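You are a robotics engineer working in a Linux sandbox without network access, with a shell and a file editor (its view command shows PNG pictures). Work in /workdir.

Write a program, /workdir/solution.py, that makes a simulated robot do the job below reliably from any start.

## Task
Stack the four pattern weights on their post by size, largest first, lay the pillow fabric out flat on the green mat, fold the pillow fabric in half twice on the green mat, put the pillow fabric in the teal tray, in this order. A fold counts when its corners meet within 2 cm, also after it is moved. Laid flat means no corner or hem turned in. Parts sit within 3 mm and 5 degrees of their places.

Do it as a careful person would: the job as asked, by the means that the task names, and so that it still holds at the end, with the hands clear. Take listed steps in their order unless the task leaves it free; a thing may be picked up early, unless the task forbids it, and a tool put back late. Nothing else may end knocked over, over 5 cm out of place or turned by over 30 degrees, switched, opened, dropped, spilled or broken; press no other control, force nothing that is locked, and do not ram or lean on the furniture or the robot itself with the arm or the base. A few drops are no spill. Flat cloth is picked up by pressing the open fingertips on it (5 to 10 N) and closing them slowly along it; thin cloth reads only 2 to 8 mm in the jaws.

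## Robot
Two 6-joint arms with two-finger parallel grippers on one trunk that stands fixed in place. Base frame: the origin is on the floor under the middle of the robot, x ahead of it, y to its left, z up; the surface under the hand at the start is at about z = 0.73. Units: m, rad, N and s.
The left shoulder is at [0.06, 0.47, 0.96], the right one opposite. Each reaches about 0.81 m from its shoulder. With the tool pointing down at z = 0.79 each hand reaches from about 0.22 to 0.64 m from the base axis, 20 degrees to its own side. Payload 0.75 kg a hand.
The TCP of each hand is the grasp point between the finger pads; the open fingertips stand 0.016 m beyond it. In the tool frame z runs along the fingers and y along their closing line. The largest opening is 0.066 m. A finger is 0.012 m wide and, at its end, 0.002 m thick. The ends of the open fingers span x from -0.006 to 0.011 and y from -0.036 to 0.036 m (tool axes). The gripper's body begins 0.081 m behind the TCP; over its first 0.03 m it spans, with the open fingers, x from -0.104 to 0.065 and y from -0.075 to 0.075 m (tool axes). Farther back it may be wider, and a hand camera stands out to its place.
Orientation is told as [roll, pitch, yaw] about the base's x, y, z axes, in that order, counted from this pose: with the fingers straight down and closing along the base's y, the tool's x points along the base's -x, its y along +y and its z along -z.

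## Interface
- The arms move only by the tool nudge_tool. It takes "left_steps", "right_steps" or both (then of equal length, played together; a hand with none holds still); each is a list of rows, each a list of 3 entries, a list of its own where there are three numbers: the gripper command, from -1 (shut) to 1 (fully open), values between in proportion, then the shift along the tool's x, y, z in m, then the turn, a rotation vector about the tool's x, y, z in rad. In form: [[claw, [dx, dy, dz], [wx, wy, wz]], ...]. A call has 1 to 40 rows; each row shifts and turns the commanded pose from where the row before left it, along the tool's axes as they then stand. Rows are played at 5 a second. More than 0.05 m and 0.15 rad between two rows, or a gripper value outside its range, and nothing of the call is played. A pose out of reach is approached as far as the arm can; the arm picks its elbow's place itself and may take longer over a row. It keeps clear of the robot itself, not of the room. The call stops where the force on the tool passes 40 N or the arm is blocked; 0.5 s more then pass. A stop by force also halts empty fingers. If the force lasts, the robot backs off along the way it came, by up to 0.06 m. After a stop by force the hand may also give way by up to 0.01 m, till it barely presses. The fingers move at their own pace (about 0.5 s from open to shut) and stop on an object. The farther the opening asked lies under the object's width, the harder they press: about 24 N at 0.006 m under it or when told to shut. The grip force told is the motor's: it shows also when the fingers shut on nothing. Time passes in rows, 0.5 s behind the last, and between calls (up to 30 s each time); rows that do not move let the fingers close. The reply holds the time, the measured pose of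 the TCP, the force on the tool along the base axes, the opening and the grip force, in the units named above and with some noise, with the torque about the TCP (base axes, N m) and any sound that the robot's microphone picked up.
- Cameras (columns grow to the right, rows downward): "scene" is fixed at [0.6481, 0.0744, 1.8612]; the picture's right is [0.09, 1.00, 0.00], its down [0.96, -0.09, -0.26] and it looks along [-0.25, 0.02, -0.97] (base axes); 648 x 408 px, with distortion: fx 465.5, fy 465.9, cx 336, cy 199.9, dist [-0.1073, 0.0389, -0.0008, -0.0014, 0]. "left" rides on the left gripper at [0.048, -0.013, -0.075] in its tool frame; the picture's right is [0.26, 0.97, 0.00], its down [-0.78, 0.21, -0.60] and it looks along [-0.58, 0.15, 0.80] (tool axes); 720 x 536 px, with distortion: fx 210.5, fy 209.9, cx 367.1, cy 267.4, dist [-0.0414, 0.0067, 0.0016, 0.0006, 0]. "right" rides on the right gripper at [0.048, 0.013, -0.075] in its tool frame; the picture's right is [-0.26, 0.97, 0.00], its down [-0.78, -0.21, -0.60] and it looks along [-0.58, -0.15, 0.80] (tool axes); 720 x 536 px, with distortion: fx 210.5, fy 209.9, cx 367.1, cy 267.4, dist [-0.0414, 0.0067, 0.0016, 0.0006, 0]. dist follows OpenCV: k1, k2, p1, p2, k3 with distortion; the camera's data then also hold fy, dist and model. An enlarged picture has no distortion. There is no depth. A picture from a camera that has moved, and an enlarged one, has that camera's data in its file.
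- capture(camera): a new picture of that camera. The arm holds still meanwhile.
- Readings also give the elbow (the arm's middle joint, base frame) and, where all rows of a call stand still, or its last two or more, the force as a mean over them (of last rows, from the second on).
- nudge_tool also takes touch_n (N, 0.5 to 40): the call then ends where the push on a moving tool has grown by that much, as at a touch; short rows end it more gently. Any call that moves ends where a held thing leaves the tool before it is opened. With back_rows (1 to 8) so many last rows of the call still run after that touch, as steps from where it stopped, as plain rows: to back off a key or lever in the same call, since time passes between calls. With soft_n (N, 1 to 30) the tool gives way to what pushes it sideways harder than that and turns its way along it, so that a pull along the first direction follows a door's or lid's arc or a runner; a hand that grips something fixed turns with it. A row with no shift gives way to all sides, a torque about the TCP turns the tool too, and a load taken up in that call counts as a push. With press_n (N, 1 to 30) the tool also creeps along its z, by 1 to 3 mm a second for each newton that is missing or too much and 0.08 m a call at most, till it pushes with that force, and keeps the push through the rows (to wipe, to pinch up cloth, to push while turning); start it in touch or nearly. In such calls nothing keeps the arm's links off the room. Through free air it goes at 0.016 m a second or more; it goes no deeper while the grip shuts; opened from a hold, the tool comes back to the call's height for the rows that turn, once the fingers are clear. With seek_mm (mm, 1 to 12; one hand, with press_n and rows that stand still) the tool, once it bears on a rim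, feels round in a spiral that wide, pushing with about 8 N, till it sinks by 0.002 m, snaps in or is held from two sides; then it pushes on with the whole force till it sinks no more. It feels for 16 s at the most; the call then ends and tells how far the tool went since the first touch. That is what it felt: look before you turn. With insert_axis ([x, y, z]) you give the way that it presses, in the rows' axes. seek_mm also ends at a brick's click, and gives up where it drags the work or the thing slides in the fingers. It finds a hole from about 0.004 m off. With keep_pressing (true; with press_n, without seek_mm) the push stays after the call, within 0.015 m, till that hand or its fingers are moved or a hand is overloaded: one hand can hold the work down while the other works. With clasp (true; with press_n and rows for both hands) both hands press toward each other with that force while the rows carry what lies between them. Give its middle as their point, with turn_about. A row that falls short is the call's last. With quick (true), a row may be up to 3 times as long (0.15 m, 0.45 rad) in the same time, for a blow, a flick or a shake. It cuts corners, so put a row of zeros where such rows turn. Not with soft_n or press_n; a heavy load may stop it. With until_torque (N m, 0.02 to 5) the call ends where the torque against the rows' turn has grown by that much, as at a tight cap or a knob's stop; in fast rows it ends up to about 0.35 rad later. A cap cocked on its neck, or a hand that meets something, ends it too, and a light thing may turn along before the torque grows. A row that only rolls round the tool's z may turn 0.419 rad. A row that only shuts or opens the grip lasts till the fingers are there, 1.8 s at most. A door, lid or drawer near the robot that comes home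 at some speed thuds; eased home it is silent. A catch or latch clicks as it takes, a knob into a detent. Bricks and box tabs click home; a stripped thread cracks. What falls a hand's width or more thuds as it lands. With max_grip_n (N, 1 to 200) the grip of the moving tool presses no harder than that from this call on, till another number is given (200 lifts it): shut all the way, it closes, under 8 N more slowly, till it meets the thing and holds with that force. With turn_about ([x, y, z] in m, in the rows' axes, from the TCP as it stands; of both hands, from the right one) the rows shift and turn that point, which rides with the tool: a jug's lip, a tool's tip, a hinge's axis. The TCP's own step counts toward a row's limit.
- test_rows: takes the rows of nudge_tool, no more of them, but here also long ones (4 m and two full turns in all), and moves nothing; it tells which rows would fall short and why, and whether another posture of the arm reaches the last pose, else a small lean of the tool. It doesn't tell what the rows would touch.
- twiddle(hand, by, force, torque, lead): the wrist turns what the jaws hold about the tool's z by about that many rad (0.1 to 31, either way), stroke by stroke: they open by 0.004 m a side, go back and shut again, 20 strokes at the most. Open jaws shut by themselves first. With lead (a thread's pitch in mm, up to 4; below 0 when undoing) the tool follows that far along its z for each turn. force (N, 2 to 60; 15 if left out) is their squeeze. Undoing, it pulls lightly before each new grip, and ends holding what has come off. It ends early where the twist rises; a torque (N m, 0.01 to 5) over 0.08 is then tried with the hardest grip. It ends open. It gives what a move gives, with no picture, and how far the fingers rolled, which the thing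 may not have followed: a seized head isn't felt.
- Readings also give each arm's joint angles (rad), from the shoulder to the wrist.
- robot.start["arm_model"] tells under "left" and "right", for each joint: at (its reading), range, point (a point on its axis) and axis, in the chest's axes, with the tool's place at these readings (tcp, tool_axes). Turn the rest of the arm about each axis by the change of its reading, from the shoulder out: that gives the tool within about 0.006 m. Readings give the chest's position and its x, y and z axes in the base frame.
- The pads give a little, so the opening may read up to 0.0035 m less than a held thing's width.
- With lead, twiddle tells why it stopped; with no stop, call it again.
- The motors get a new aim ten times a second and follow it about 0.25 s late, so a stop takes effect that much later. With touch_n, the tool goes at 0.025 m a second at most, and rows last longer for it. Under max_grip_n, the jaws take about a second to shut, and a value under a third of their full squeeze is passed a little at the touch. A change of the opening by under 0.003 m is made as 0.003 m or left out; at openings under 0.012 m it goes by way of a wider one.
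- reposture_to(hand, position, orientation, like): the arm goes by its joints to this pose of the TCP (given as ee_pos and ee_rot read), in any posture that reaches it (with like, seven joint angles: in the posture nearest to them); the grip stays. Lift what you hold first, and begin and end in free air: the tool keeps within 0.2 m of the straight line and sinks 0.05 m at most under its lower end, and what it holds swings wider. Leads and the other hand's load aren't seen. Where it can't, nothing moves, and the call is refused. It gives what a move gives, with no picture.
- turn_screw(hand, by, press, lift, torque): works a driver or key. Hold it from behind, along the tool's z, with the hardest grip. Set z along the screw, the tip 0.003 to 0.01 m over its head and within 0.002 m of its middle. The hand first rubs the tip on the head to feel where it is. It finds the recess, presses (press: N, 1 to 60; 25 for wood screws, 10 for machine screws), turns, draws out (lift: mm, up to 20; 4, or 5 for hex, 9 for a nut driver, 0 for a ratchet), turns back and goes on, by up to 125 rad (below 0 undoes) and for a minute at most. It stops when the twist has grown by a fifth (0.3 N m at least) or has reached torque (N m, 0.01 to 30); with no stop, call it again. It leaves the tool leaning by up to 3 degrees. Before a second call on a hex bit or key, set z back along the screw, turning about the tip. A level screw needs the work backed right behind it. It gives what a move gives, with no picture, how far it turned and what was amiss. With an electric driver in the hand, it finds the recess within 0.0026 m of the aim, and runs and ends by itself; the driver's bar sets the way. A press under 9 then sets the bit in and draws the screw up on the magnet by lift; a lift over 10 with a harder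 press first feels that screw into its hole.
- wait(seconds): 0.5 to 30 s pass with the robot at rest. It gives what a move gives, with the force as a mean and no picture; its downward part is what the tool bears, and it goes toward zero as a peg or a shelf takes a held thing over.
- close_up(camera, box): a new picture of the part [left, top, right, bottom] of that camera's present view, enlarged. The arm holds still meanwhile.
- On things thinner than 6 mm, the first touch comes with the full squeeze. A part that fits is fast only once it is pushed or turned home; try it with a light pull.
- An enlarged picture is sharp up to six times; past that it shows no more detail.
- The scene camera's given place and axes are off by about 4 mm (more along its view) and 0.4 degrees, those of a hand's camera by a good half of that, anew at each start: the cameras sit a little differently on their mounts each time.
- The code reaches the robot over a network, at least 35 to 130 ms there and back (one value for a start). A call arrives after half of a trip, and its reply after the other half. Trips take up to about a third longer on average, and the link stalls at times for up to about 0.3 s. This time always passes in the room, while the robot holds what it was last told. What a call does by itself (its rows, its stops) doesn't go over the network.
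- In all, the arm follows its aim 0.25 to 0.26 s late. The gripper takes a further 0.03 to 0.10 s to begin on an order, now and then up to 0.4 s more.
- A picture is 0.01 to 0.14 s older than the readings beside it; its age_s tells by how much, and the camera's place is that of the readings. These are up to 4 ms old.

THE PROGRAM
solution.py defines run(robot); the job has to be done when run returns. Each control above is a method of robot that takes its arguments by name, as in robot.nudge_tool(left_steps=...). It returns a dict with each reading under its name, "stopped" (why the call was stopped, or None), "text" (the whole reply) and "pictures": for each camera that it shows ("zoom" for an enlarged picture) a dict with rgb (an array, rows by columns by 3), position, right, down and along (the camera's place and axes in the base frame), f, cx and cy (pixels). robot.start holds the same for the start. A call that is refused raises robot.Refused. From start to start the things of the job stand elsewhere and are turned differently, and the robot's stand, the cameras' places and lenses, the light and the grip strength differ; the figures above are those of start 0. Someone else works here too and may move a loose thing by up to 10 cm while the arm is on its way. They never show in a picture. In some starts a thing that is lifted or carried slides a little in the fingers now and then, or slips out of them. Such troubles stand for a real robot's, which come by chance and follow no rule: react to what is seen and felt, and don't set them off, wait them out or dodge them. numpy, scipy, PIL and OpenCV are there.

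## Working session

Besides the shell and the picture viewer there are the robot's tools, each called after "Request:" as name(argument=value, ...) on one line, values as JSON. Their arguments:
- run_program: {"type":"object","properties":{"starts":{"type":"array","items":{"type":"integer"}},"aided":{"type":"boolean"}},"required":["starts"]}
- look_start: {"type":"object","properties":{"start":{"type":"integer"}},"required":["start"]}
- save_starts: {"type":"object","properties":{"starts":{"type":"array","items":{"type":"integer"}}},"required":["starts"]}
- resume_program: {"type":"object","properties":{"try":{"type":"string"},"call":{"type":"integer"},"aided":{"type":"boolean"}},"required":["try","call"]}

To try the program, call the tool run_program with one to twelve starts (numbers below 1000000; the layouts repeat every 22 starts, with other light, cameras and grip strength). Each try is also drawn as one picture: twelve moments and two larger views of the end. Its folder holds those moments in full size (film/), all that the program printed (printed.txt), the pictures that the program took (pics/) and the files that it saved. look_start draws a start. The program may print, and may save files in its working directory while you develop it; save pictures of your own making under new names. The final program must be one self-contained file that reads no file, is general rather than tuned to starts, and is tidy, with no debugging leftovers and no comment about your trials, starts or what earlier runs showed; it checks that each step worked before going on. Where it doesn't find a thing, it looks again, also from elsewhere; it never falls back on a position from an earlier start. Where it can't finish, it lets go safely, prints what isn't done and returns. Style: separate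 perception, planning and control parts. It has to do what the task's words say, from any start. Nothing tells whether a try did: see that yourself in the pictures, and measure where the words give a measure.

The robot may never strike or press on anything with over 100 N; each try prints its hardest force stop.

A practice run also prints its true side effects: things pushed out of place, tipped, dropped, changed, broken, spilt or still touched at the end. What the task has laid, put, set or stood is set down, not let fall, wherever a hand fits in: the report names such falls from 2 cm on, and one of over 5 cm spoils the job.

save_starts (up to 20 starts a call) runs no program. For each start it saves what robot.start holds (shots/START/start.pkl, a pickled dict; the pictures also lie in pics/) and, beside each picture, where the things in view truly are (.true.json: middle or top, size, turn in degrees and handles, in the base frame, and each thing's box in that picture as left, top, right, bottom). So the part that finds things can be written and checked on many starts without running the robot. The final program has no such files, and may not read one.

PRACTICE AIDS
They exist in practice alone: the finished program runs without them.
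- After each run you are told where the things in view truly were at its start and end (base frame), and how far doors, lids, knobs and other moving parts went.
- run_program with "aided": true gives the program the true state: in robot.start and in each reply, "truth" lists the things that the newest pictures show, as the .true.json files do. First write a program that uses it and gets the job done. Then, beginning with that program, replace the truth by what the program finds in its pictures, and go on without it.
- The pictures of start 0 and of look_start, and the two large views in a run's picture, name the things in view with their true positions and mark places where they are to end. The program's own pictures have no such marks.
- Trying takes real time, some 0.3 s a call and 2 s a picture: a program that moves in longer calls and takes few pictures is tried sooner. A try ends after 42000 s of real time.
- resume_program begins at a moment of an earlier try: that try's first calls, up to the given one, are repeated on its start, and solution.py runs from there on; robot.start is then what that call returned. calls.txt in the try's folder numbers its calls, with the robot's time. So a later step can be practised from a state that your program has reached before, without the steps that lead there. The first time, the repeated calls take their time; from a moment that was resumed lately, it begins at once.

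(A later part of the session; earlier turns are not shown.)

View /workdir/tmp/a.png

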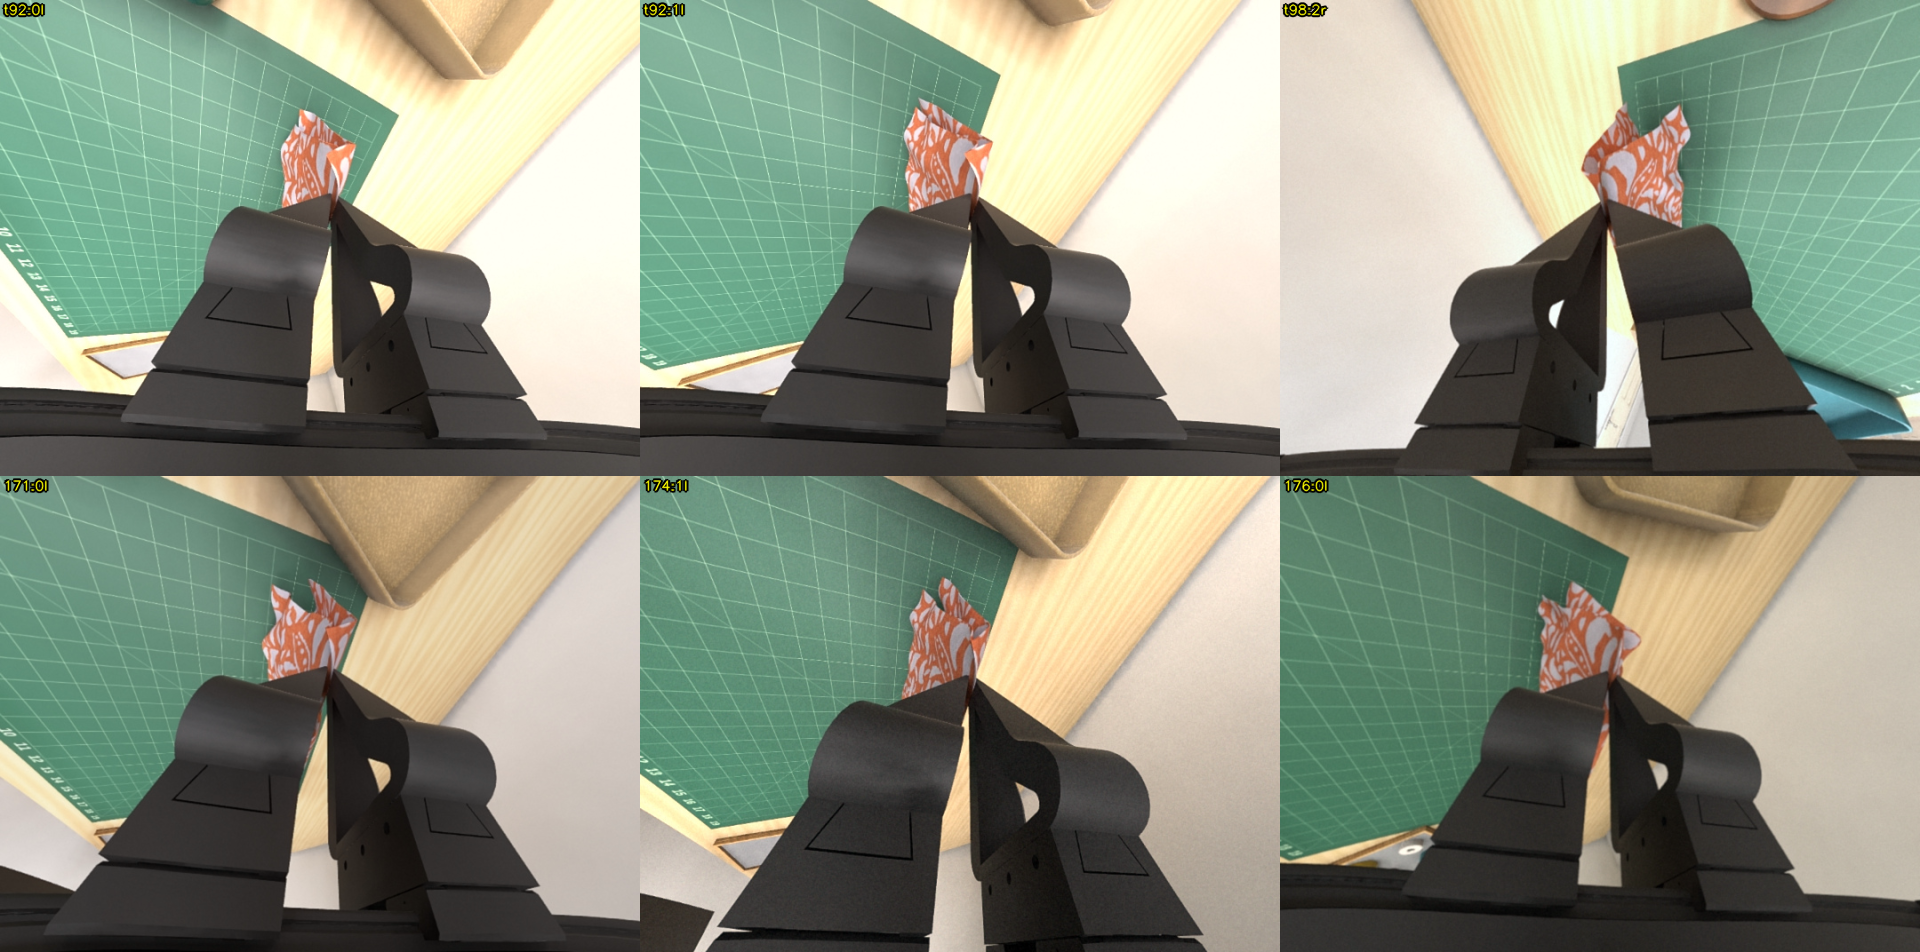

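```bash
cd /workdir; wc -l src/*; cat src/80_fold*
```

```text
   152 src/00_head.py
   211 src/10_view.py
   133 src/15_things.py
   299 src/20_fabric_view.py
   137 src/30_arm.py
    70 src/35_reach.py
    26 src/38_weight_plan.py
   315 src/40_fabric_plan.py
   178 src/50_rig.py
   146 src/55_hands.py
    67 src/60_calib.py
   157 src/65_weights.py
   263 src/75_fabric.py
   250 src/80_fold.py
  2404 total
def centre_on_crease(rig, grips):
    """Look from just above the grips, and tell them as shifted onto the fabric's middle line."""
    rig.move({hand: raised(grip, 0.02) for hand, grip in grips.items()}, rest=1)
    centred = {}
    for hand, grip in grips.items():
        across = unit(grip.axes[:2, 1])
        centred[hand] = shifted(grip, across * (mirror_line(rig.hand_view(hand), grip.point, across) or 0.0))
    return centred


def try_pleats(rig, grips, pleat, follow, lenient=()):
    """Gather pleats, while the hands follow the closing fingers by some shift.

    Jaws that have not got all layers cleanly let them out again; tells these hands. The lenient ones keep a bunched pleat."""
    if not press_down(rig, grips, pleat.push):
        raise Mishap("a hand was stopped on its way")
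    for hand in grips:
        if rig.push(hand) > 20:
            log('NOTE ease', hand, rig.push(hand))  #dev
            rig.move({hand: raised(rig.goal(hand), 0.0012)})
    closed = close_along(rig, grips, follow, pleat.grip)
    rig.move({hand: raised(shifted(grip, follow), 0.012) for hand, grip in grips.items()}, speed=0.05, rest=2)
    for h in grips: log('PINCHED', h, rig.opening(h)); rig.hand_view(h)  #dev
    thinnest, thickest = pleat.thickness
    failed = [hand for hand in grips if not (closed and thinnest < rig.opening(hand) < (np.inf if hand in lenient else thickest))]
    if failed:
        press_down(rig, {hand: shifted(grips[hand], follow) for hand in failed})
        close_along(rig, failed, -follow, pleat.width)
        rig.move({hand: raised(grips[hand], 0.03) for hand in failed}, speed=0.1)
    return failed


def take_pleats(rig, grips, pleat, steps, follow=np.zeros(2), lenient=()):
    """Get a clean pleat in both hands, going aside by some steps if need be; tells the grips."""
    grips, failed = dict(grips), HANDS
    for count, step in enumerate((np.zeros(2), *steps)):
        grips.update({hand: shifted(grips[hand], step) for hand in failed})
        failed = try_pleats(rig, {hand: grips[hand] for hand in failed}, pleat, follow, lenient if count < len(steps) else HANDS)
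        if not failed:
            return {hand: shifted(grip, follow) for hand, grip in grips.items()}
    raise Mishap("the jaws get no clean hold of all layers")


def check_fold(seen, size):
    cg('FOLD'); log('NOTE size', ss(1000 * (np.sort(seen.box.size) - size)), round(seen.area / size.prod(), 3))  #dev
    if np.abs(np.sort(seen.box.size) - size).max() > 0.04:
        raise Mishap("the fabric's corners do not meet")
    return seen


def fold_lengthwise(rig, table, seen):
    """Lift the flat fabric by its middle line, so that its halves hang together, and trail it down as a strip."""
    grips, ahead = plan_crease_grips(rig.arms, table, seen), seen.box.axes[:, 0]
    if not travel(rig, grips, CREASE_PLEAT.width):
        raise Mishap("a hand was stopped on its way")
    grips = take_pleats(rig, centre_on_crease(rig, grips), CREASE_PLEAT, np.outer((0.004, -0.008, 0.006, -0.004), leftward(ahead)))
    for paths in plan_trail(grips, ahead):
        lead(rig, paths, speed=0.12, rest=2)
        if rig.goal("left").point[2] > 0.85: [rig.hand_view(h) for h in HANDS]; log('HANG'); fab()  #dev
    unscoop(rig, HANDS, -ahead, 0.03)
    return check_fold(look_afresh(rig, table), STRIP_SIZE)


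def turn_strip(rig, table, seen, figure):
    """Turn the strip so that the end at which its lower layer stands out is the near one: that layer will go round
    the outside of the next fold. Tells on which side the strip then is open, and how far the layer stands out."""
    end = lower_layers_end(seen, figure)
    if end is None:
        raise Mishap("the fabric's corners do not meet")
    swivel(rig, plan_strip_turn(rig.arms, table, seen.box, end[0]), STROKING_JAWS)
    two(end[0])  #dev
    return end


def press_end(rig, hand, corner):
    """Tip the packet's uppermost end forward: the grip has left a kink in it."""
    *approach, end = plan_end_press(rig.arms[hand], corner)
    travel(rig, {hand: approach[0]}, STROKING_JAWS)
    rig.move({hand: approach}, speed=0.08)
    press_down(rig, {hand: end}, 10.0)
    lift_off(rig, [hand])


def push_onto_mat(rig, table):
    """See that the strip's near end lies on the mat, at whose edge a fingertip would catch; tells its silhouette."""
    seen = check_fold(look_afresh(rig, table), STRIP_SIZE)
    depth = min(table.mat.depth(corner.place) for corner in seen.hem(-1).values())
    log('NOTE depth', round(1000 * depth))  #dev
    if depth > 0.007:
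        return seen
    ahead = seen.box.axes[:, 0]
    stroke(rig, table, {HANDS[int(seen.middle[1] < 0)]: (seen.middle + 0.02 * ahead, (0.016 - depth) * ahead)}, 7.5)
    return check_fold(look_afresh(rig, table), STRIP_SIZE)


def fold_crosswise(rig, table, side, overhang):
    """Take the strip's near end, draw the strip within reach by it, and lay it on the far end."""
    grips, ahead = plan_end_grips(push_onto_mat(rig, table), side)
    if not travel(rig, grips, END_PLEAT.width):
        raise Mishap("a hand was stopped on its way")
    relate()  #dev
    # The loose corners would not be caught so well a second time.
    grips = take_pleats(rig, grips, END_PLEAT, np.outer((-0.005, -0.004, 0.006), ahead), END_PLEAT.width / 2 * ahead, [side])
    middle = (grips["left"].point + grips["right"].point)[:2] / 2
    back = max(0.225, table.mat.corners[:, 0].min() - 0.075) - middle[0]
    lead(rig, plan_end_carry(rig.arms, table, grips, middle, ahead, [(0.0, 0.03, 0.3), (back, 0.19, 0.3)]), speed=0.1, rest=2)
    corner, middle = plan_end_place(look_at_fabric(rig, table), {hand: rig.goal(hand).point for hand in HANDS}, side,
                                    overhang, rig.opening(OTHER[side]))

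    def lay(stations, **options):
        lead(rig, plan_end_carry(rig.arms, table, grips, middle, -corner.axes[0], stations), **options)
        shot(rig, side)  #dev

    log('NOTE end', ss(1000 * middle))  #dev
    lay([(-0.215, 0.17, 0.3), (-0.13, 0.14, 0.3), (-0.062, 0.06, 0.3), (-0.054, 0.024, 0.3)], speed=0.08, rest=1)
    # The rear fingers draw back to let the end spring open; it falls forward as the front ones leave.
    lay([(-0.077, 0.032, 0.3)], speed=0.014, jaws=dict.fromkeys(HANDS, 0.05), rest=1)
    lay([(-0.059, 0.04, 0.3), (-0.029, 0.08, 0.3)], speed=0.05)
    park(rig, [OTHER[side]])
    press_end(rig, side, corner)
    seen = check_fold(look_afresh(rig, table), PACKET_SIZE)
    insets = (outermost_corners(seen.rim, corner) - corner.place) @ corner.axes.T
    log('NOTE beyond', ss(1000 * insets), ss(1000 * (TC() - corner.place) @ corner.axes.T) if Spy.truth else '')  #dev
    if length(np.minimum(insets - LOWEST_CORNER, 0)).max() > CORNERS_MEET + 0.001:
        raise Mishap("the strip's end has fallen beyond the other one")
    return seen


def turn_packet(rig, table, seen):
    swivel(rig, {"left": plan_packet_turn(rig.arms["left"], table, seen.box)}, FULL_OPENING)


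def corner_gap(rig, table, hand, corner, figure):
    """Measure a packet's loose corner. Tells the uppermost layer's, how far that lies behind the one that is farthest
    along and how high it is, and the widest gap between the corners."""
    views, floor = [], table.floor_at(corner.place + 0.05 * corner.axes.sum(0))
    for pose in plan_corner_looks(corner):
        travel(rig, {hand: pose}, FULL_OPENING, rest=1)
        views.append(rig.hand_view(hand, above(corner.place + list(product((-0.025, 0.15), (-0.025, 0.07))) @ corner.axes)))
    uppermost, outermost = uppermost_corner(views, corner, figure), corners_in(views[0], corner, floor)
    if uppermost is None or outermost is None:
        raise Mishap("the packet's corners do not lie open on each other")
    corners, (*behind, height) = np.vstack([uppermost, outermost]), uppermost - outermost[0]
    note_gap(corner, corners)  #dev
    return corner._replace(place=uppermost[:2]), behind @ corner.axes[0], height, length(corners[:, None] - corners).max()


def uncurl(rig, table, hand, corner):
    """Bend the kink behind a corner the other way: raise a ridge there between the fingertips, and draw it flat again."""
    pose = over_corner(corner, (0.024, 0.008), table.floor_at(corner.place + 0.05 * corner.axes.sum(0)) + 0.004)
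    if travel(rig, {hand: pose}, 0.04) and press_down(rig, {hand: pose}, 6.0):
        for opening in (0.019, 0.043):
            rig.set_jaws({hand: opening}, rows=4)
    lift_off(rig, [hand])


def even_corners(rig, table, side, figure, kinked=False):
    """Draw the packet's uppermost corner forward and lay it down, till it meets the others; tells the silhouette."""
    tugs = uncurls = 0
    while True:
        seen = check_fold(look_afresh(rig, table), PACKET_SIZE)
        corner = loose_corner(seen, side)
        uppermost, behind, height, gap = corner_gap(rig, table, "right", corner, figure)
        if tugs < 3 and behind > 0.004 + 0.003 * tugs:
            tugs += 1
            rub(rig, "right", -(behind + 0.012) * corner.axes[0], plan_tug(seen, corner), 3.0)
        elif uncurls < kinked + (height > 0.009):
            uncurls += 1
            uncurl(rig, table, "right", uppermost)
        elif gap > CORNERS_MEET:
            raise Mishap("the fabric's corners do not meet")
        else:
            return seen


def take_packet(rig, table, seen, side, figure):
    """Scoop up the packet's closed end. The finger that bears on it holds still, or it would drag the upper half along."""
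    for width in PACKET_PLEAT.width + np.array([0.0, 0.007, -0.005, 0.012]):
        grips = {"left": plan_scoop(rig.arms["left"], table, seen, width)}
        park(rig, ["right"])
        travel(rig, grips, width)
        if not try_pleats(rig, grips, PACKET_PLEAT._replace(width=width), -width / 2 * seen.box.axes[:, 1]):
            return
        seen = even_corners(rig, table, side, figure)
    raise Mishap("the jaws get no clean hold of all layers")


def put_in_tray(rig, table, side):
    """Draw the held packet over the tray's wall, so that its layers stay lying on each other."""
    survey(rig, table)
    tray = table.vessels["teal tray"].outline
    lead(rig, {"left": plan_tray_entry(tray, side)}, speed=0.08, rest=1)
    unscoop(rig, ["left"], tray.axes[:, 1], 0.036)


def settle_in_tray(rig, table, side, figure):
    """See that the packet lies within the tray with its corners together; a corner that stands up is laid down."""
    for spare in (2, 1, 0):
        seen = check_fold(look_afresh(rig, table), PACKET_SIZE)
        log('NOTE in', round(1000 * table.vessels["teal tray"].outline.depth(seen.rim).min()))  #dev
        if table.vessels["teal tray"].outline.depth(seen.rim).min() < -0.01:
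            raise Mishap("the packet hangs over the tray's wall")
        uppermost, behind, _, gap = corner_gap(rig, table, "left", loose_corner(seen, side), figure)
        if gap < CORNERS_MEET - 0.002 * spare:
            return
        if not spare or behind > 0.025:
            raise Mishap("the fabric's corners have parted in the tray")
        uncurl(rig, table, "left", uppermost)


def put_fabric_away(rig, table, to_do):
    """Spread the fabric, fold it and put it in the tray; after a mishap it is taken up afresh."""
    tried = []
    for spare in reversed(range(FABRIC_ROUNDS)):
        try:
            to_do[:] = STEPS[1:]
            set_down(rig, table)
            flat = spread_out(rig, table, tried)
            log('NOTE FLAT', round(Spy.t), true_slant()); draw(rig); KEEP['figure'] = flat.corner_figure()  #dev
            to_do.pop(0)
            figure = flat.corner_figure()
            side, overhang = turn_strip(rig, table, fold_lengthwise(rig, table, flat), figure)
            turn_packet(rig, table, fold_crosswise(rig, table, side, overhang))
            packet = even_corners(rig, table, side, figure, kinked=True)
            to_do.pop(0)
            take_packet(rig, table, packet, side, figure)
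            put_in_tray(rig, table, side)
            settle_in_tray(rig, table, side, figure)
            if Spy.t < KEEP.get('again', 0): continue  #dev
            to_do.pop(0)
            return
        except Mishap:
            log('NOTE MISHAP', traceback.format_exc().split('Mishap: ')[-1].strip())  #dev
            if not spare or rig.reading["t"] > PATIENCE:
                raise


def run(robot):
    rig, table, to_do = Rig(robot), None, list(STEPS)
    try:
        table = Table(calibrate(rig))
        stack_weights(rig, table)
        put_fabric_away(rig, table, to_do)
    except (StepFailed, robot.Refused) as trouble:
        print(f"Stopped, as {trouble}. Not done: {'; '.join(to_do)}.")
    try:
        set_down(rig, table)
        park(rig)
    except (StepFailed, robot.Refused) as trouble:
        print(f"The hands are not clear, as {trouble}.")
```

```bash
cd /workdir; cat src/40_fabric_plan*
```

```text
# How far inside the rim the fingertips are set down, how wide they open, and the angle from a tip's
# middle line to the pleat that they raise.
Bite = namedtuple("Bite", "margin opening slant")
HEAP_BITE = Bite(0.008, 0.05, 0.0)
# Where a hand has a corner, along and across the corner's middle line, and how it is turned from that line.
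Grip = namedtuple("Grip", "offset skew")
HANGING_GRIP = Grip(np.array([0.022, 0.0]), 0.0)
# How much fabric the jaws gather, how hard they press on it, how far they shut, and between which openings
# they then hold a clean pleat: a thinner one lacks a layer, and a thicker one is bunched.
Pleat = namedtuple("Pleat", "width push grip thickness")
CREASE_PLEAT = Pleat(PLEAT_WIDTH, 7.0, 0.001, (0.0013, 0.004))
END_PLEAT = Pleat(0.054, 8.0, FABRIC_GRIP, (0.00215, 0.0052))
PACKET_PLEAT = Pleat(0.04, 10.0, FABRIC_GRIP, (0.0028, 0.0048))
# At the strip's end: how far inside its open and its creased side the hands take it,
# and how far they lean away from each other.
END_INSET = {True: 0.014, False: 0.02}
END_LEAN = {"left": 0.3, "right": 0.45}
# On the way into the tray a packet's upper half creeps back and outward; the second fold allows for this much of it.
CARRYING_CREEP = np.array([0.002, -0.005])


def hem_bite(hand, way):
    """The bite that gathers the end of a hem which both hands will hold, and will lay down going ahead (1) or back (-1)."""
    return Bite(0.01, PLEAT_WIDTH, -way * SIDE[hand] * np.pi / 4)


def plan_pinch(arm, table, place, facing, opening, twist, lean=(0, 0)):
    """The pose that sets both fingertips on the fabric about a place, and what it costs."""
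    pose, cost = hand_pose(arm, above(place, table.floor_at(place)), facing, table.obstacles, opening, twist,
                           level=True, inside=table.vessels.get(table.vessel_at(place)), lean=lean)
    return raised(pose, 0.001 + 0.004 * abs(pose.axes[2, 0])), cost


def plan_bite(arm, table, tip, bite, swing=0.0):
    """The pose in which to pinch a tip that will then be turned by some angle, and what it costs."""
    edges = heading(bearing(tip.inward) + np.array([-np.pi / 4, np.pi / 4]))
    outward = bearing(arm.outward(tip.place))
    facing = heading(outward + min((wrapped(bearing(tip.inward) + bite.slant + half - outward) for half in (0, np.pi)),
                                   key=lambda twist: max(1.3 * abs(twist), abs(twist + swing))))
    for freedom in (1.5, 0.2):
        place = tip.place + (bite.margin + bite.opening / 2 * np.abs(edges @ leftward(facing))) @ edges
        pose, cost = plan_pinch(arm, table, place, facing, bite.opening, freedom)
        facing = facing_of(pose)
    return pose, cost


def grip_on(corner, pose):
    return Grip(np.array([corner.inward, leftward(corner.inward)]) @ (pose.point[:2] - corner.place),
                bearing(facing_of(pose)) - bearing(corner.inward))


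def plan_release(arm, table, grip, corner):
    """The pose in which a hand has a held corner in a given place."""
    place = corner.place + grip.offset @ [corner.inward, leftward(corner.inward)]
    return plan_pinch(arm, table, place, heading(bearing(corner.inward) + grip.skew), PLEAT_WIDTH, 0.8)[0]


def plan_scoop(arm, table, seen, width):
    """The pose with one fingertip on the mat before the packet's closed end, and the other on its four layers."""
    ahead, way = seen.box.axes.T
    return plan_pinch(arm, table, seen.rim_toward(way) + (0.005 - width / 2) * way, ahead, width, 0.0)[0]


def plan_tray_entry(tray, side):
    """The poses through which the hand draws the packet over the tray's nearer end wall and onto its floor.

    Its open side, which is given, keeps away from the side wall. The fingers end up leaning, so that they clear
    the far wall and the held end falls outward."""
    ahead = tray.axes[:, 0]
    return [Pose(above(tray.place((-0.01 * SIDE[side], past - tray.size[1] / 2)), height), turn(lean * np.r_[ahead, 0]) @ hand_axes(ahead))
            for past, height, lean in ((-0.05, 0.09, 0.0), (0.04, 0.1, 0.0), (0.15, 0.09, 0.2), (0.205, 0.03, 0.35), (0.207, 0.013, 0.35))]


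def plan_heap_grip(arms, table, seen, tried):
    """The hand and the place on its rim by which to lift a heap of fabric, away from places tried in vain.

    In the basket the fingers have most room at the middle of a side. Fabric that lies folded is taken well inside
    its rim, where the fingertips meet the uppermost layer alone."""
    tips = seen.corners() + seen.tips()
    if table.vessel_at(seen.middle) == "basket":
        floor = table.vessels["basket"].outline.grown(-0.012)
        tips = [Tip(floor.place(side * floor.size / 2 + aside * leftward(side)), -floor.axes @ side, np.pi + 3 * abs(aside))
                for side, aside in product(heading(np.arange(4) * np.pi / 2), (-0.035, -0.012, 0.012, 0.035))]
    elif seen.is_folded():
        tips = [Tip(seen.middle - 0.04 * inward, inward, np.pi / 2) for inward in heading(np.arange(8) * np.pi / 4)]

    def cost(option):
        hand, tip = option
        return (0.03 * plan_bite(arms[hand], table, tip, HEAP_BITE)[1] + 0.5 * abs(tip.angle - np.pi / 2)
                + 2 * abs(table.mat.local(tip.place)[1]) + 0.8 * tip.place[0]
                + 0.2 * sum(length(tip.place - place) < 0.015 for place in tried))

    return min(product(HANDS, tips), key=cost)


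def crowding(table, spot):
    """By how much the flat fabric on a spot would come too near to what stands around."""
    rim = np.linspace(spot.corners, np.roll(spot.corners, 1, axis=0), 16)
    return max(0.015 - clearance(table.obstacles, above(rim)).min(), 0)


def plan_spot(table):
    """Where the flat fabric is to lie: on the mat, near the robot, and clear of what stands around."""
    mat, tall = table.mat, [thing for thing in table.obstacles if thing.height > 0.02]

    def cost(spot):
        elbow_room = clearance(tall, above(spot.corners))
        return (30 * crowding(table, spot) + 30 * max(0.015 - mat.depth(spot.corners).min(), 0)
                + 30 * np.sum(np.maximum(0.09 - elbow_room, 0) ** 2) + abs(spot.middle[0] - 0.46) + 3 * spot.yaw ** 2
                + 0.5 * abs(mat.local(spot.middle)[1]))

    return min((Rectangle(mat.place((x, y)), FABRIC_SIZE, mat.yaw + yaw) for x, y, yaw in product(
        np.arange(-0.04, 0.041, 0.01), np.arange(-0.05, 0.051, 0.005), np.arange(-0.2, 0.21, 0.04))), key=cost)


def next_corner(arms, table, seen, points, keepers):
    """Once the fabric has been trailed away from the robot by two points, of which the keepers' are corners: the hand
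    that is to keep its corner, at best the last one, and the corner that shares a long hem with that, or None if it is hidden."""
    def chord(keeper, tip):
        return length(above(tip.place) - points[keeper])

    options = [(keeper, tip) for keeper, tip in product(keepers, seen.tips())
               if tip.angle < 2.1 and tip.place[0] < seen.rim[:, 0].min() + 0.08
               and max(0.29, chord(OTHER[keeper], tip) - 0.02) < chord(keeper, tip) < 0.45
               and plan_bite(arms[OTHER[keeper]], table, tip, hem_bite(OTHER[keeper], -1))[1] < 10]
    return min(options, key=lambda option: abs(chord(*option) - HEM_SPAN - 0.03) + 0.05 * (option[0] != keepers[-1]),
               default=(keepers[0], None))


def plan_relay(arms, table, seen, ways):
    """By which hem to lay spread fabric down again, far (1) or near (-1), after some ways have been tried in vain:
    the better one, unless that does not help; None if it had better be unfurled afresh."""
    options = [way for way in (-1, 1) if seen.is_spread() and len(ways) < 5 and all(
        plan_bite(arms[hand], table, corner, hem_bite(hand, way))[1] < 10 for hand, corner in seen.hem(way).items())]
    return min(options, key=lambda way: seen.disorder(way) + 0.02 * ways.count(way), default=None)


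def plan_stretch(seen, line):
    """The strokes, by hand, that draw the fabric taut between a right and a left corner."""
    right, left = (seen.corners()[index] for index in line)
    pull = unit(left.place - right.place) * np.clip(seen.shortfall(line) / 2 + 0.004, 0.005, 0.04)
    return {hand: (corner.place + 0.035 * corner.inward, SIDE[hand] * pull) for hand, corner in zip(HANDS, (left, right))}


def plan_stroke(arm, table, place, shift):
    """The pose in which shut fingertips begin a stroke, and what it costs."""
    floor, inside = table.floor_at(place), table.vessels.get(table.vessel_at(place))
    pose, cost = max((hand_pose(arm, above(end, floor), None, table.obstacles, STROKING_JAWS, 1.5, inside=inside)
                      for end in (place, place + shift)), key=lambda option: option[1])
    return Pose(above(place, floor + 0.002), pose.axes), cost


def plan_rub(arms, table, seen, index):
    """How to roll a turned-in corner open: the hand that rubs outward over it, its shift, and where both hands
    begin, as the other one holds the fabric down; None if they cannot get there."""
    hand, corner, outward = HANDS[index < 2], seen.corners()[index].place, seen.box.diagonals[index]
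    plans = {OTHER[hand]: plan_stroke(arms[OTHER[hand]], table, corner - 0.28 * outward, np.zeros(2)),
             hand: plan_stroke(arms[hand], table, corner - 0.035 * outward, 0.065 * outward)}
    if max(cost for _, cost in plans.values()) < 10:
        return hand, 0.065 * outward, {side: pose for side, (pose, _) in plans.items()}
    return None


def plan_crease_grips(arms, table, seen):
    """The poses that pinch the flat fabric near the middles of its short hems; None if they are out of reach."""
    middles = np.array([corner.place for corner in seen.corners()])[np.array([(2, 3), (0, 1)])].mean(1)
    grips = {}
    for hand, middle in zip(HANDS, middles):
        inward = SIDE[hand] * unit(middles[1] - middles[0])
        end = next(place for place in middle + np.arange(-0.03, 0.2, 0.001)[:, None] * inward if seen.depth(place) > 0)
        grips[hand], cost = plan_pinch(arms[hand], table, end + 0.03 * inward, inward, CREASE_PLEAT.width, 0.0)
        log('cost', cost, grips[hand].point, grips[hand].axes[:, 2])  #dev
        if cost > 10:
            return None
    return grips


def plan_trail(grips, ahead):
    """The poses through which two hands lift the fabric by its crease, and trail it down toward the robot:
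    so far that both halves are drawn straight."""
    middle = (grips["left"].point + grips["right"].point) / 2
    stations = [(0.0, 0.17), (0.135, 0.17), (0.12, 0.143), (0.05, 0.123), (0.0, 0.08), (-0.05, 0.02), (-0.12, 0.008)]
    paths = {hand: [] for hand in HANDS}
    for (way, height), (hand, grip) in product(stations, grips.items()):
        place = middle[:2] + way * ahead
        tilt = turn(-np.clip(3 * (place[0] - 0.47), 0, 0.7) * np.r_[leftward(ahead), 0])
        paths[hand].append(Pose(above(place, height) + grip.point - middle, tilt @ grip.axes))
    return {hand: path[:2] for hand, path in paths.items()}, {hand: path[2:] for hand, path in paths.items()}


def turning_stages(table, lying, goal):
    """The places through which folded fabric is slid and turned to a goal, giving way sideways to what stands around."""
    stages = []
    for share in np.linspace(0, 1, 12):
        stage = Rectangle((1 - share) * lying.middle + share * goal.middle, lying.size, (1 - share) * lying.yaw + share * goal.yaw)
        room = min(share, 1 - share) * 0.2
        stages.append(min((stage._replace(middle=stage.middle + [0, aside]) for aside in np.linspace(-room, room, 21)),
                          key=lambda option: 30 * crowding(table, option) + length(option.middle - stage.middle)))
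    return stages


def plan_strip_turn(arms, table, lying, side):
    """The poses through which shut fingertips turn the strip, till the end that lay on one side points at the robot."""
    goal = Rectangle(np.array([0.504, 0.005 + table.mat.middle[1] / 4]), None, SIDE[side] * 1.59)
    paths = {hand: [] for hand in HANDS}
    for stage, hand in product(turning_stages(table, lying, goal), HANDS):
        place = stage.place((0.0, SIDE[hand] * (0.135 if hand == side else 0.083)))
        facing = heading(stage.yaw - goal.yaw / 2 - 0.75 * SIDE[hand])
        pose, _ = hand_pose(arms[hand], above(place, 0.002), facing, table.obstacles, STROKING_JAWS, lean=0.3 * arms[hand].outward(place))
        paths[hand].append(raised(pose, 0.005 * length(pose.axes[2, :2])))
    return paths


def plan_end_grips(seen, side):
    """The poses with one fingertip on the mat before the strip's near end and the other on both its layers,
    and the way along the strip. Its open side is given."""
    corners = seen.hem(-1)
    across = unit(corners["left"].place - corners["right"].place)
    ahead, grips = -leftward(across), {}
    for hand, corner in corners.items():
        inward = -SIDE[hand] * across
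        place = corner.place + END_INSET[hand == side] * inward
        edge = (seen.nearest(place + 0.004 * inward - 0.005 * ahead) - place) @ ahead
        grips[hand] = Pose(above(place + (edge + END_PLEAT.width / 2 - 0.006) * ahead, 0.0045),
                           turn(-0.05 * np.r_[across, 0]) @ hand_axes(across, END_LEAN[hand], inward))
    return grips, ahead


def plan_end_carry(arms, table, grips, middle, ahead, stations):
    """The poses through which both hands carry the strip's end. A station tells how far the end goes ahead of
    a place, how high it is, and how far the fingers point back, so that the end will fall forward."""
    across, half = leftward(ahead), 0.505 * length(grips["left"].point - grips["right"].point)
    paths = {hand: [] for hand in HANDS}
    for (way, height, tilt), hand in product(stations, HANDS):
        point = above(middle + way * ahead + SIDE[hand] * half * across, height)
        options = [Pose(point, turn(back * np.r_[across, 0]) @ hand_axes(across, END_LEAN[hand] + more, -SIDE[hand] * across))
                   for back in np.arange(tilt, -0.31, -0.05) for more in (0.0, 0.07, 0.14)]
        paths[hand].append(next((pose for pose in options if arms[hand].overreach(*pose) < -0.004), options[-1]))
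    return paths


def plan_end_place(lower, points, side, overhang, thickness):
    """From the strip's far half and the hands that hold its near end: its loose corner, and the middle of the place
    where that end belongs. The less its lower layer stood out, and the thicker the pleat is at the creased side,
    the farther the end will spring."""
    corners = {hand: lower.tip_toward(np.array([1.0, SIDE[hand]])).place for hand in HANDS}
    ahead = unit(sum(corners[hand] - points[hand][:2] for hand in HANDS))
    corner = LooseCorner(corners[side], np.array([-ahead, -SIDE[side] * leftward(ahead)]))
    spring = 0.7 * np.clip(0.01 - overhang, -0.006, 0.004) + 2.5 * max(thickness - 0.003, 0.0)
    middle = np.array([spring, END_INSET[True] + 0.5 * length(points["left"] - points["right"])])
    return corner, corner.place + (middle - CARRYING_CREEP) @ corner.axes


def over_corner(corner, inward, height):
    """An upright hand at some way inside a packet's loose corner, with its jaws closing along the long hems."""
    return Pose(above(corner.place + inward @ corner.axes, height), hand_axes(-leftward(corner.axes[0])))


def plan_end_press(arm, corner):
    """The way by which shut fingertips come down from behind on the packet's open end, near its loose corner."""
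    points = [above(corner.place + (back, 0.011) @ corner.axes, height)
              for back, height in ((0.05, 0.04), (0.045, 0.02), (0.016, 0.016), (0.016, 0.005))]
    return [Pose(point, reaching(arm, points[-1], -leftward(corner.axes[0])).axes) for point in points]


def plan_tug(packet, corner):
    """The poses that pin the packet's inner layer, where it stands out at the closed end, and that bear on the uppermost one."""
    along, inward = corner.axes
    places = {"left": packet.tip_toward(0.6 * along - inward).place + [-0.014, 0.008] @ corner.axes,
              "right": corner.place + [0.07, 0.016] @ corner.axes}
    return {hand: Pose(above(place, 0.003), hand_axes(-leftward(along), 0.33, -SIDE[hand] * along)) for hand, place in places.items()}


def plan_corner_looks(corner):
    """Two poses from which a hand's camera looks down on a loose corner, past the walls of a tray."""
    return [shifted(over_corner(corner, (back, 0.025), 0.1), -0.05 * leftward(corner.axes[0])) for back in (0.02, 0.11)]


def plan_packet_turn(arm, table, lying):
    """The poses through which the left hand's open fingertips turn the packet, till it lies before the tray
    with its closed end toward that."""
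    tray, mat = table.vessels["teal tray"].outline, table.mat
    place = mat.place(np.clip(mat.local(tray.place((0.0, -0.34))), (-0.115, -0.13), (0.05, 0.13)))
    return [plan_pinch(arm, table, stage.middle, heading(stage.yaw - 0.2), FULL_OPENING, 0.0)[0]
            for stage in turning_stages(table, lying, Rectangle(place, None, tray.yaw - np.pi / 2))]


def held_across(spot, ahead, span, height):
    """Both hands' points when they hold an edge across a spot, some way ahead of its middle."""
    return {hand: above(spot.place((ahead, SIDE[hand] * span / 2)), height) for hand in HANDS}


def landing(drop, height):
    """For fabric that hangs down by a drop: how far short of its place and how high the held edge
    goes on the way down, so that the rest trails out behind it."""
    return [(drop + 0.05, drop + 0.04), (drop + 0.05, drop + 0.015), (0.78 * drop, 0.78 * drop),
            (0.03, 0.02 + height), (0.0, height)]


def plan_carry(arms, table, facings, stations):
    """Each holding hand's poses through stations, which tell the fingertips' points by hand.

    Two hands that hold the fabric up lean away from each other, so that they keep clear of it."""
    paths = {hand: [] for hand in stations[0]}
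    for station in stations:
        middle = np.mean(list(station.values()), axis=0)
        for hand, point in station.items():
            lean = unit((middle - point)[:2]) * max(point[2] - TABLE_Z, 1.2 - 7 * length((middle - point)[:2]))
            outward = bearing(arms[hand].outward(point))
            facing = heading(outward + np.clip(wrapped(bearing(facings[hand]) - outward), -2.4, 2.4))
            paths[hand].append(hand_pose(arms[hand], point, facing, table.obstacles, 0.03, 0.3, lean=lean,
                                         inside=table.vessels.get(table.vessel_at(point)))[0])
    return paths
```

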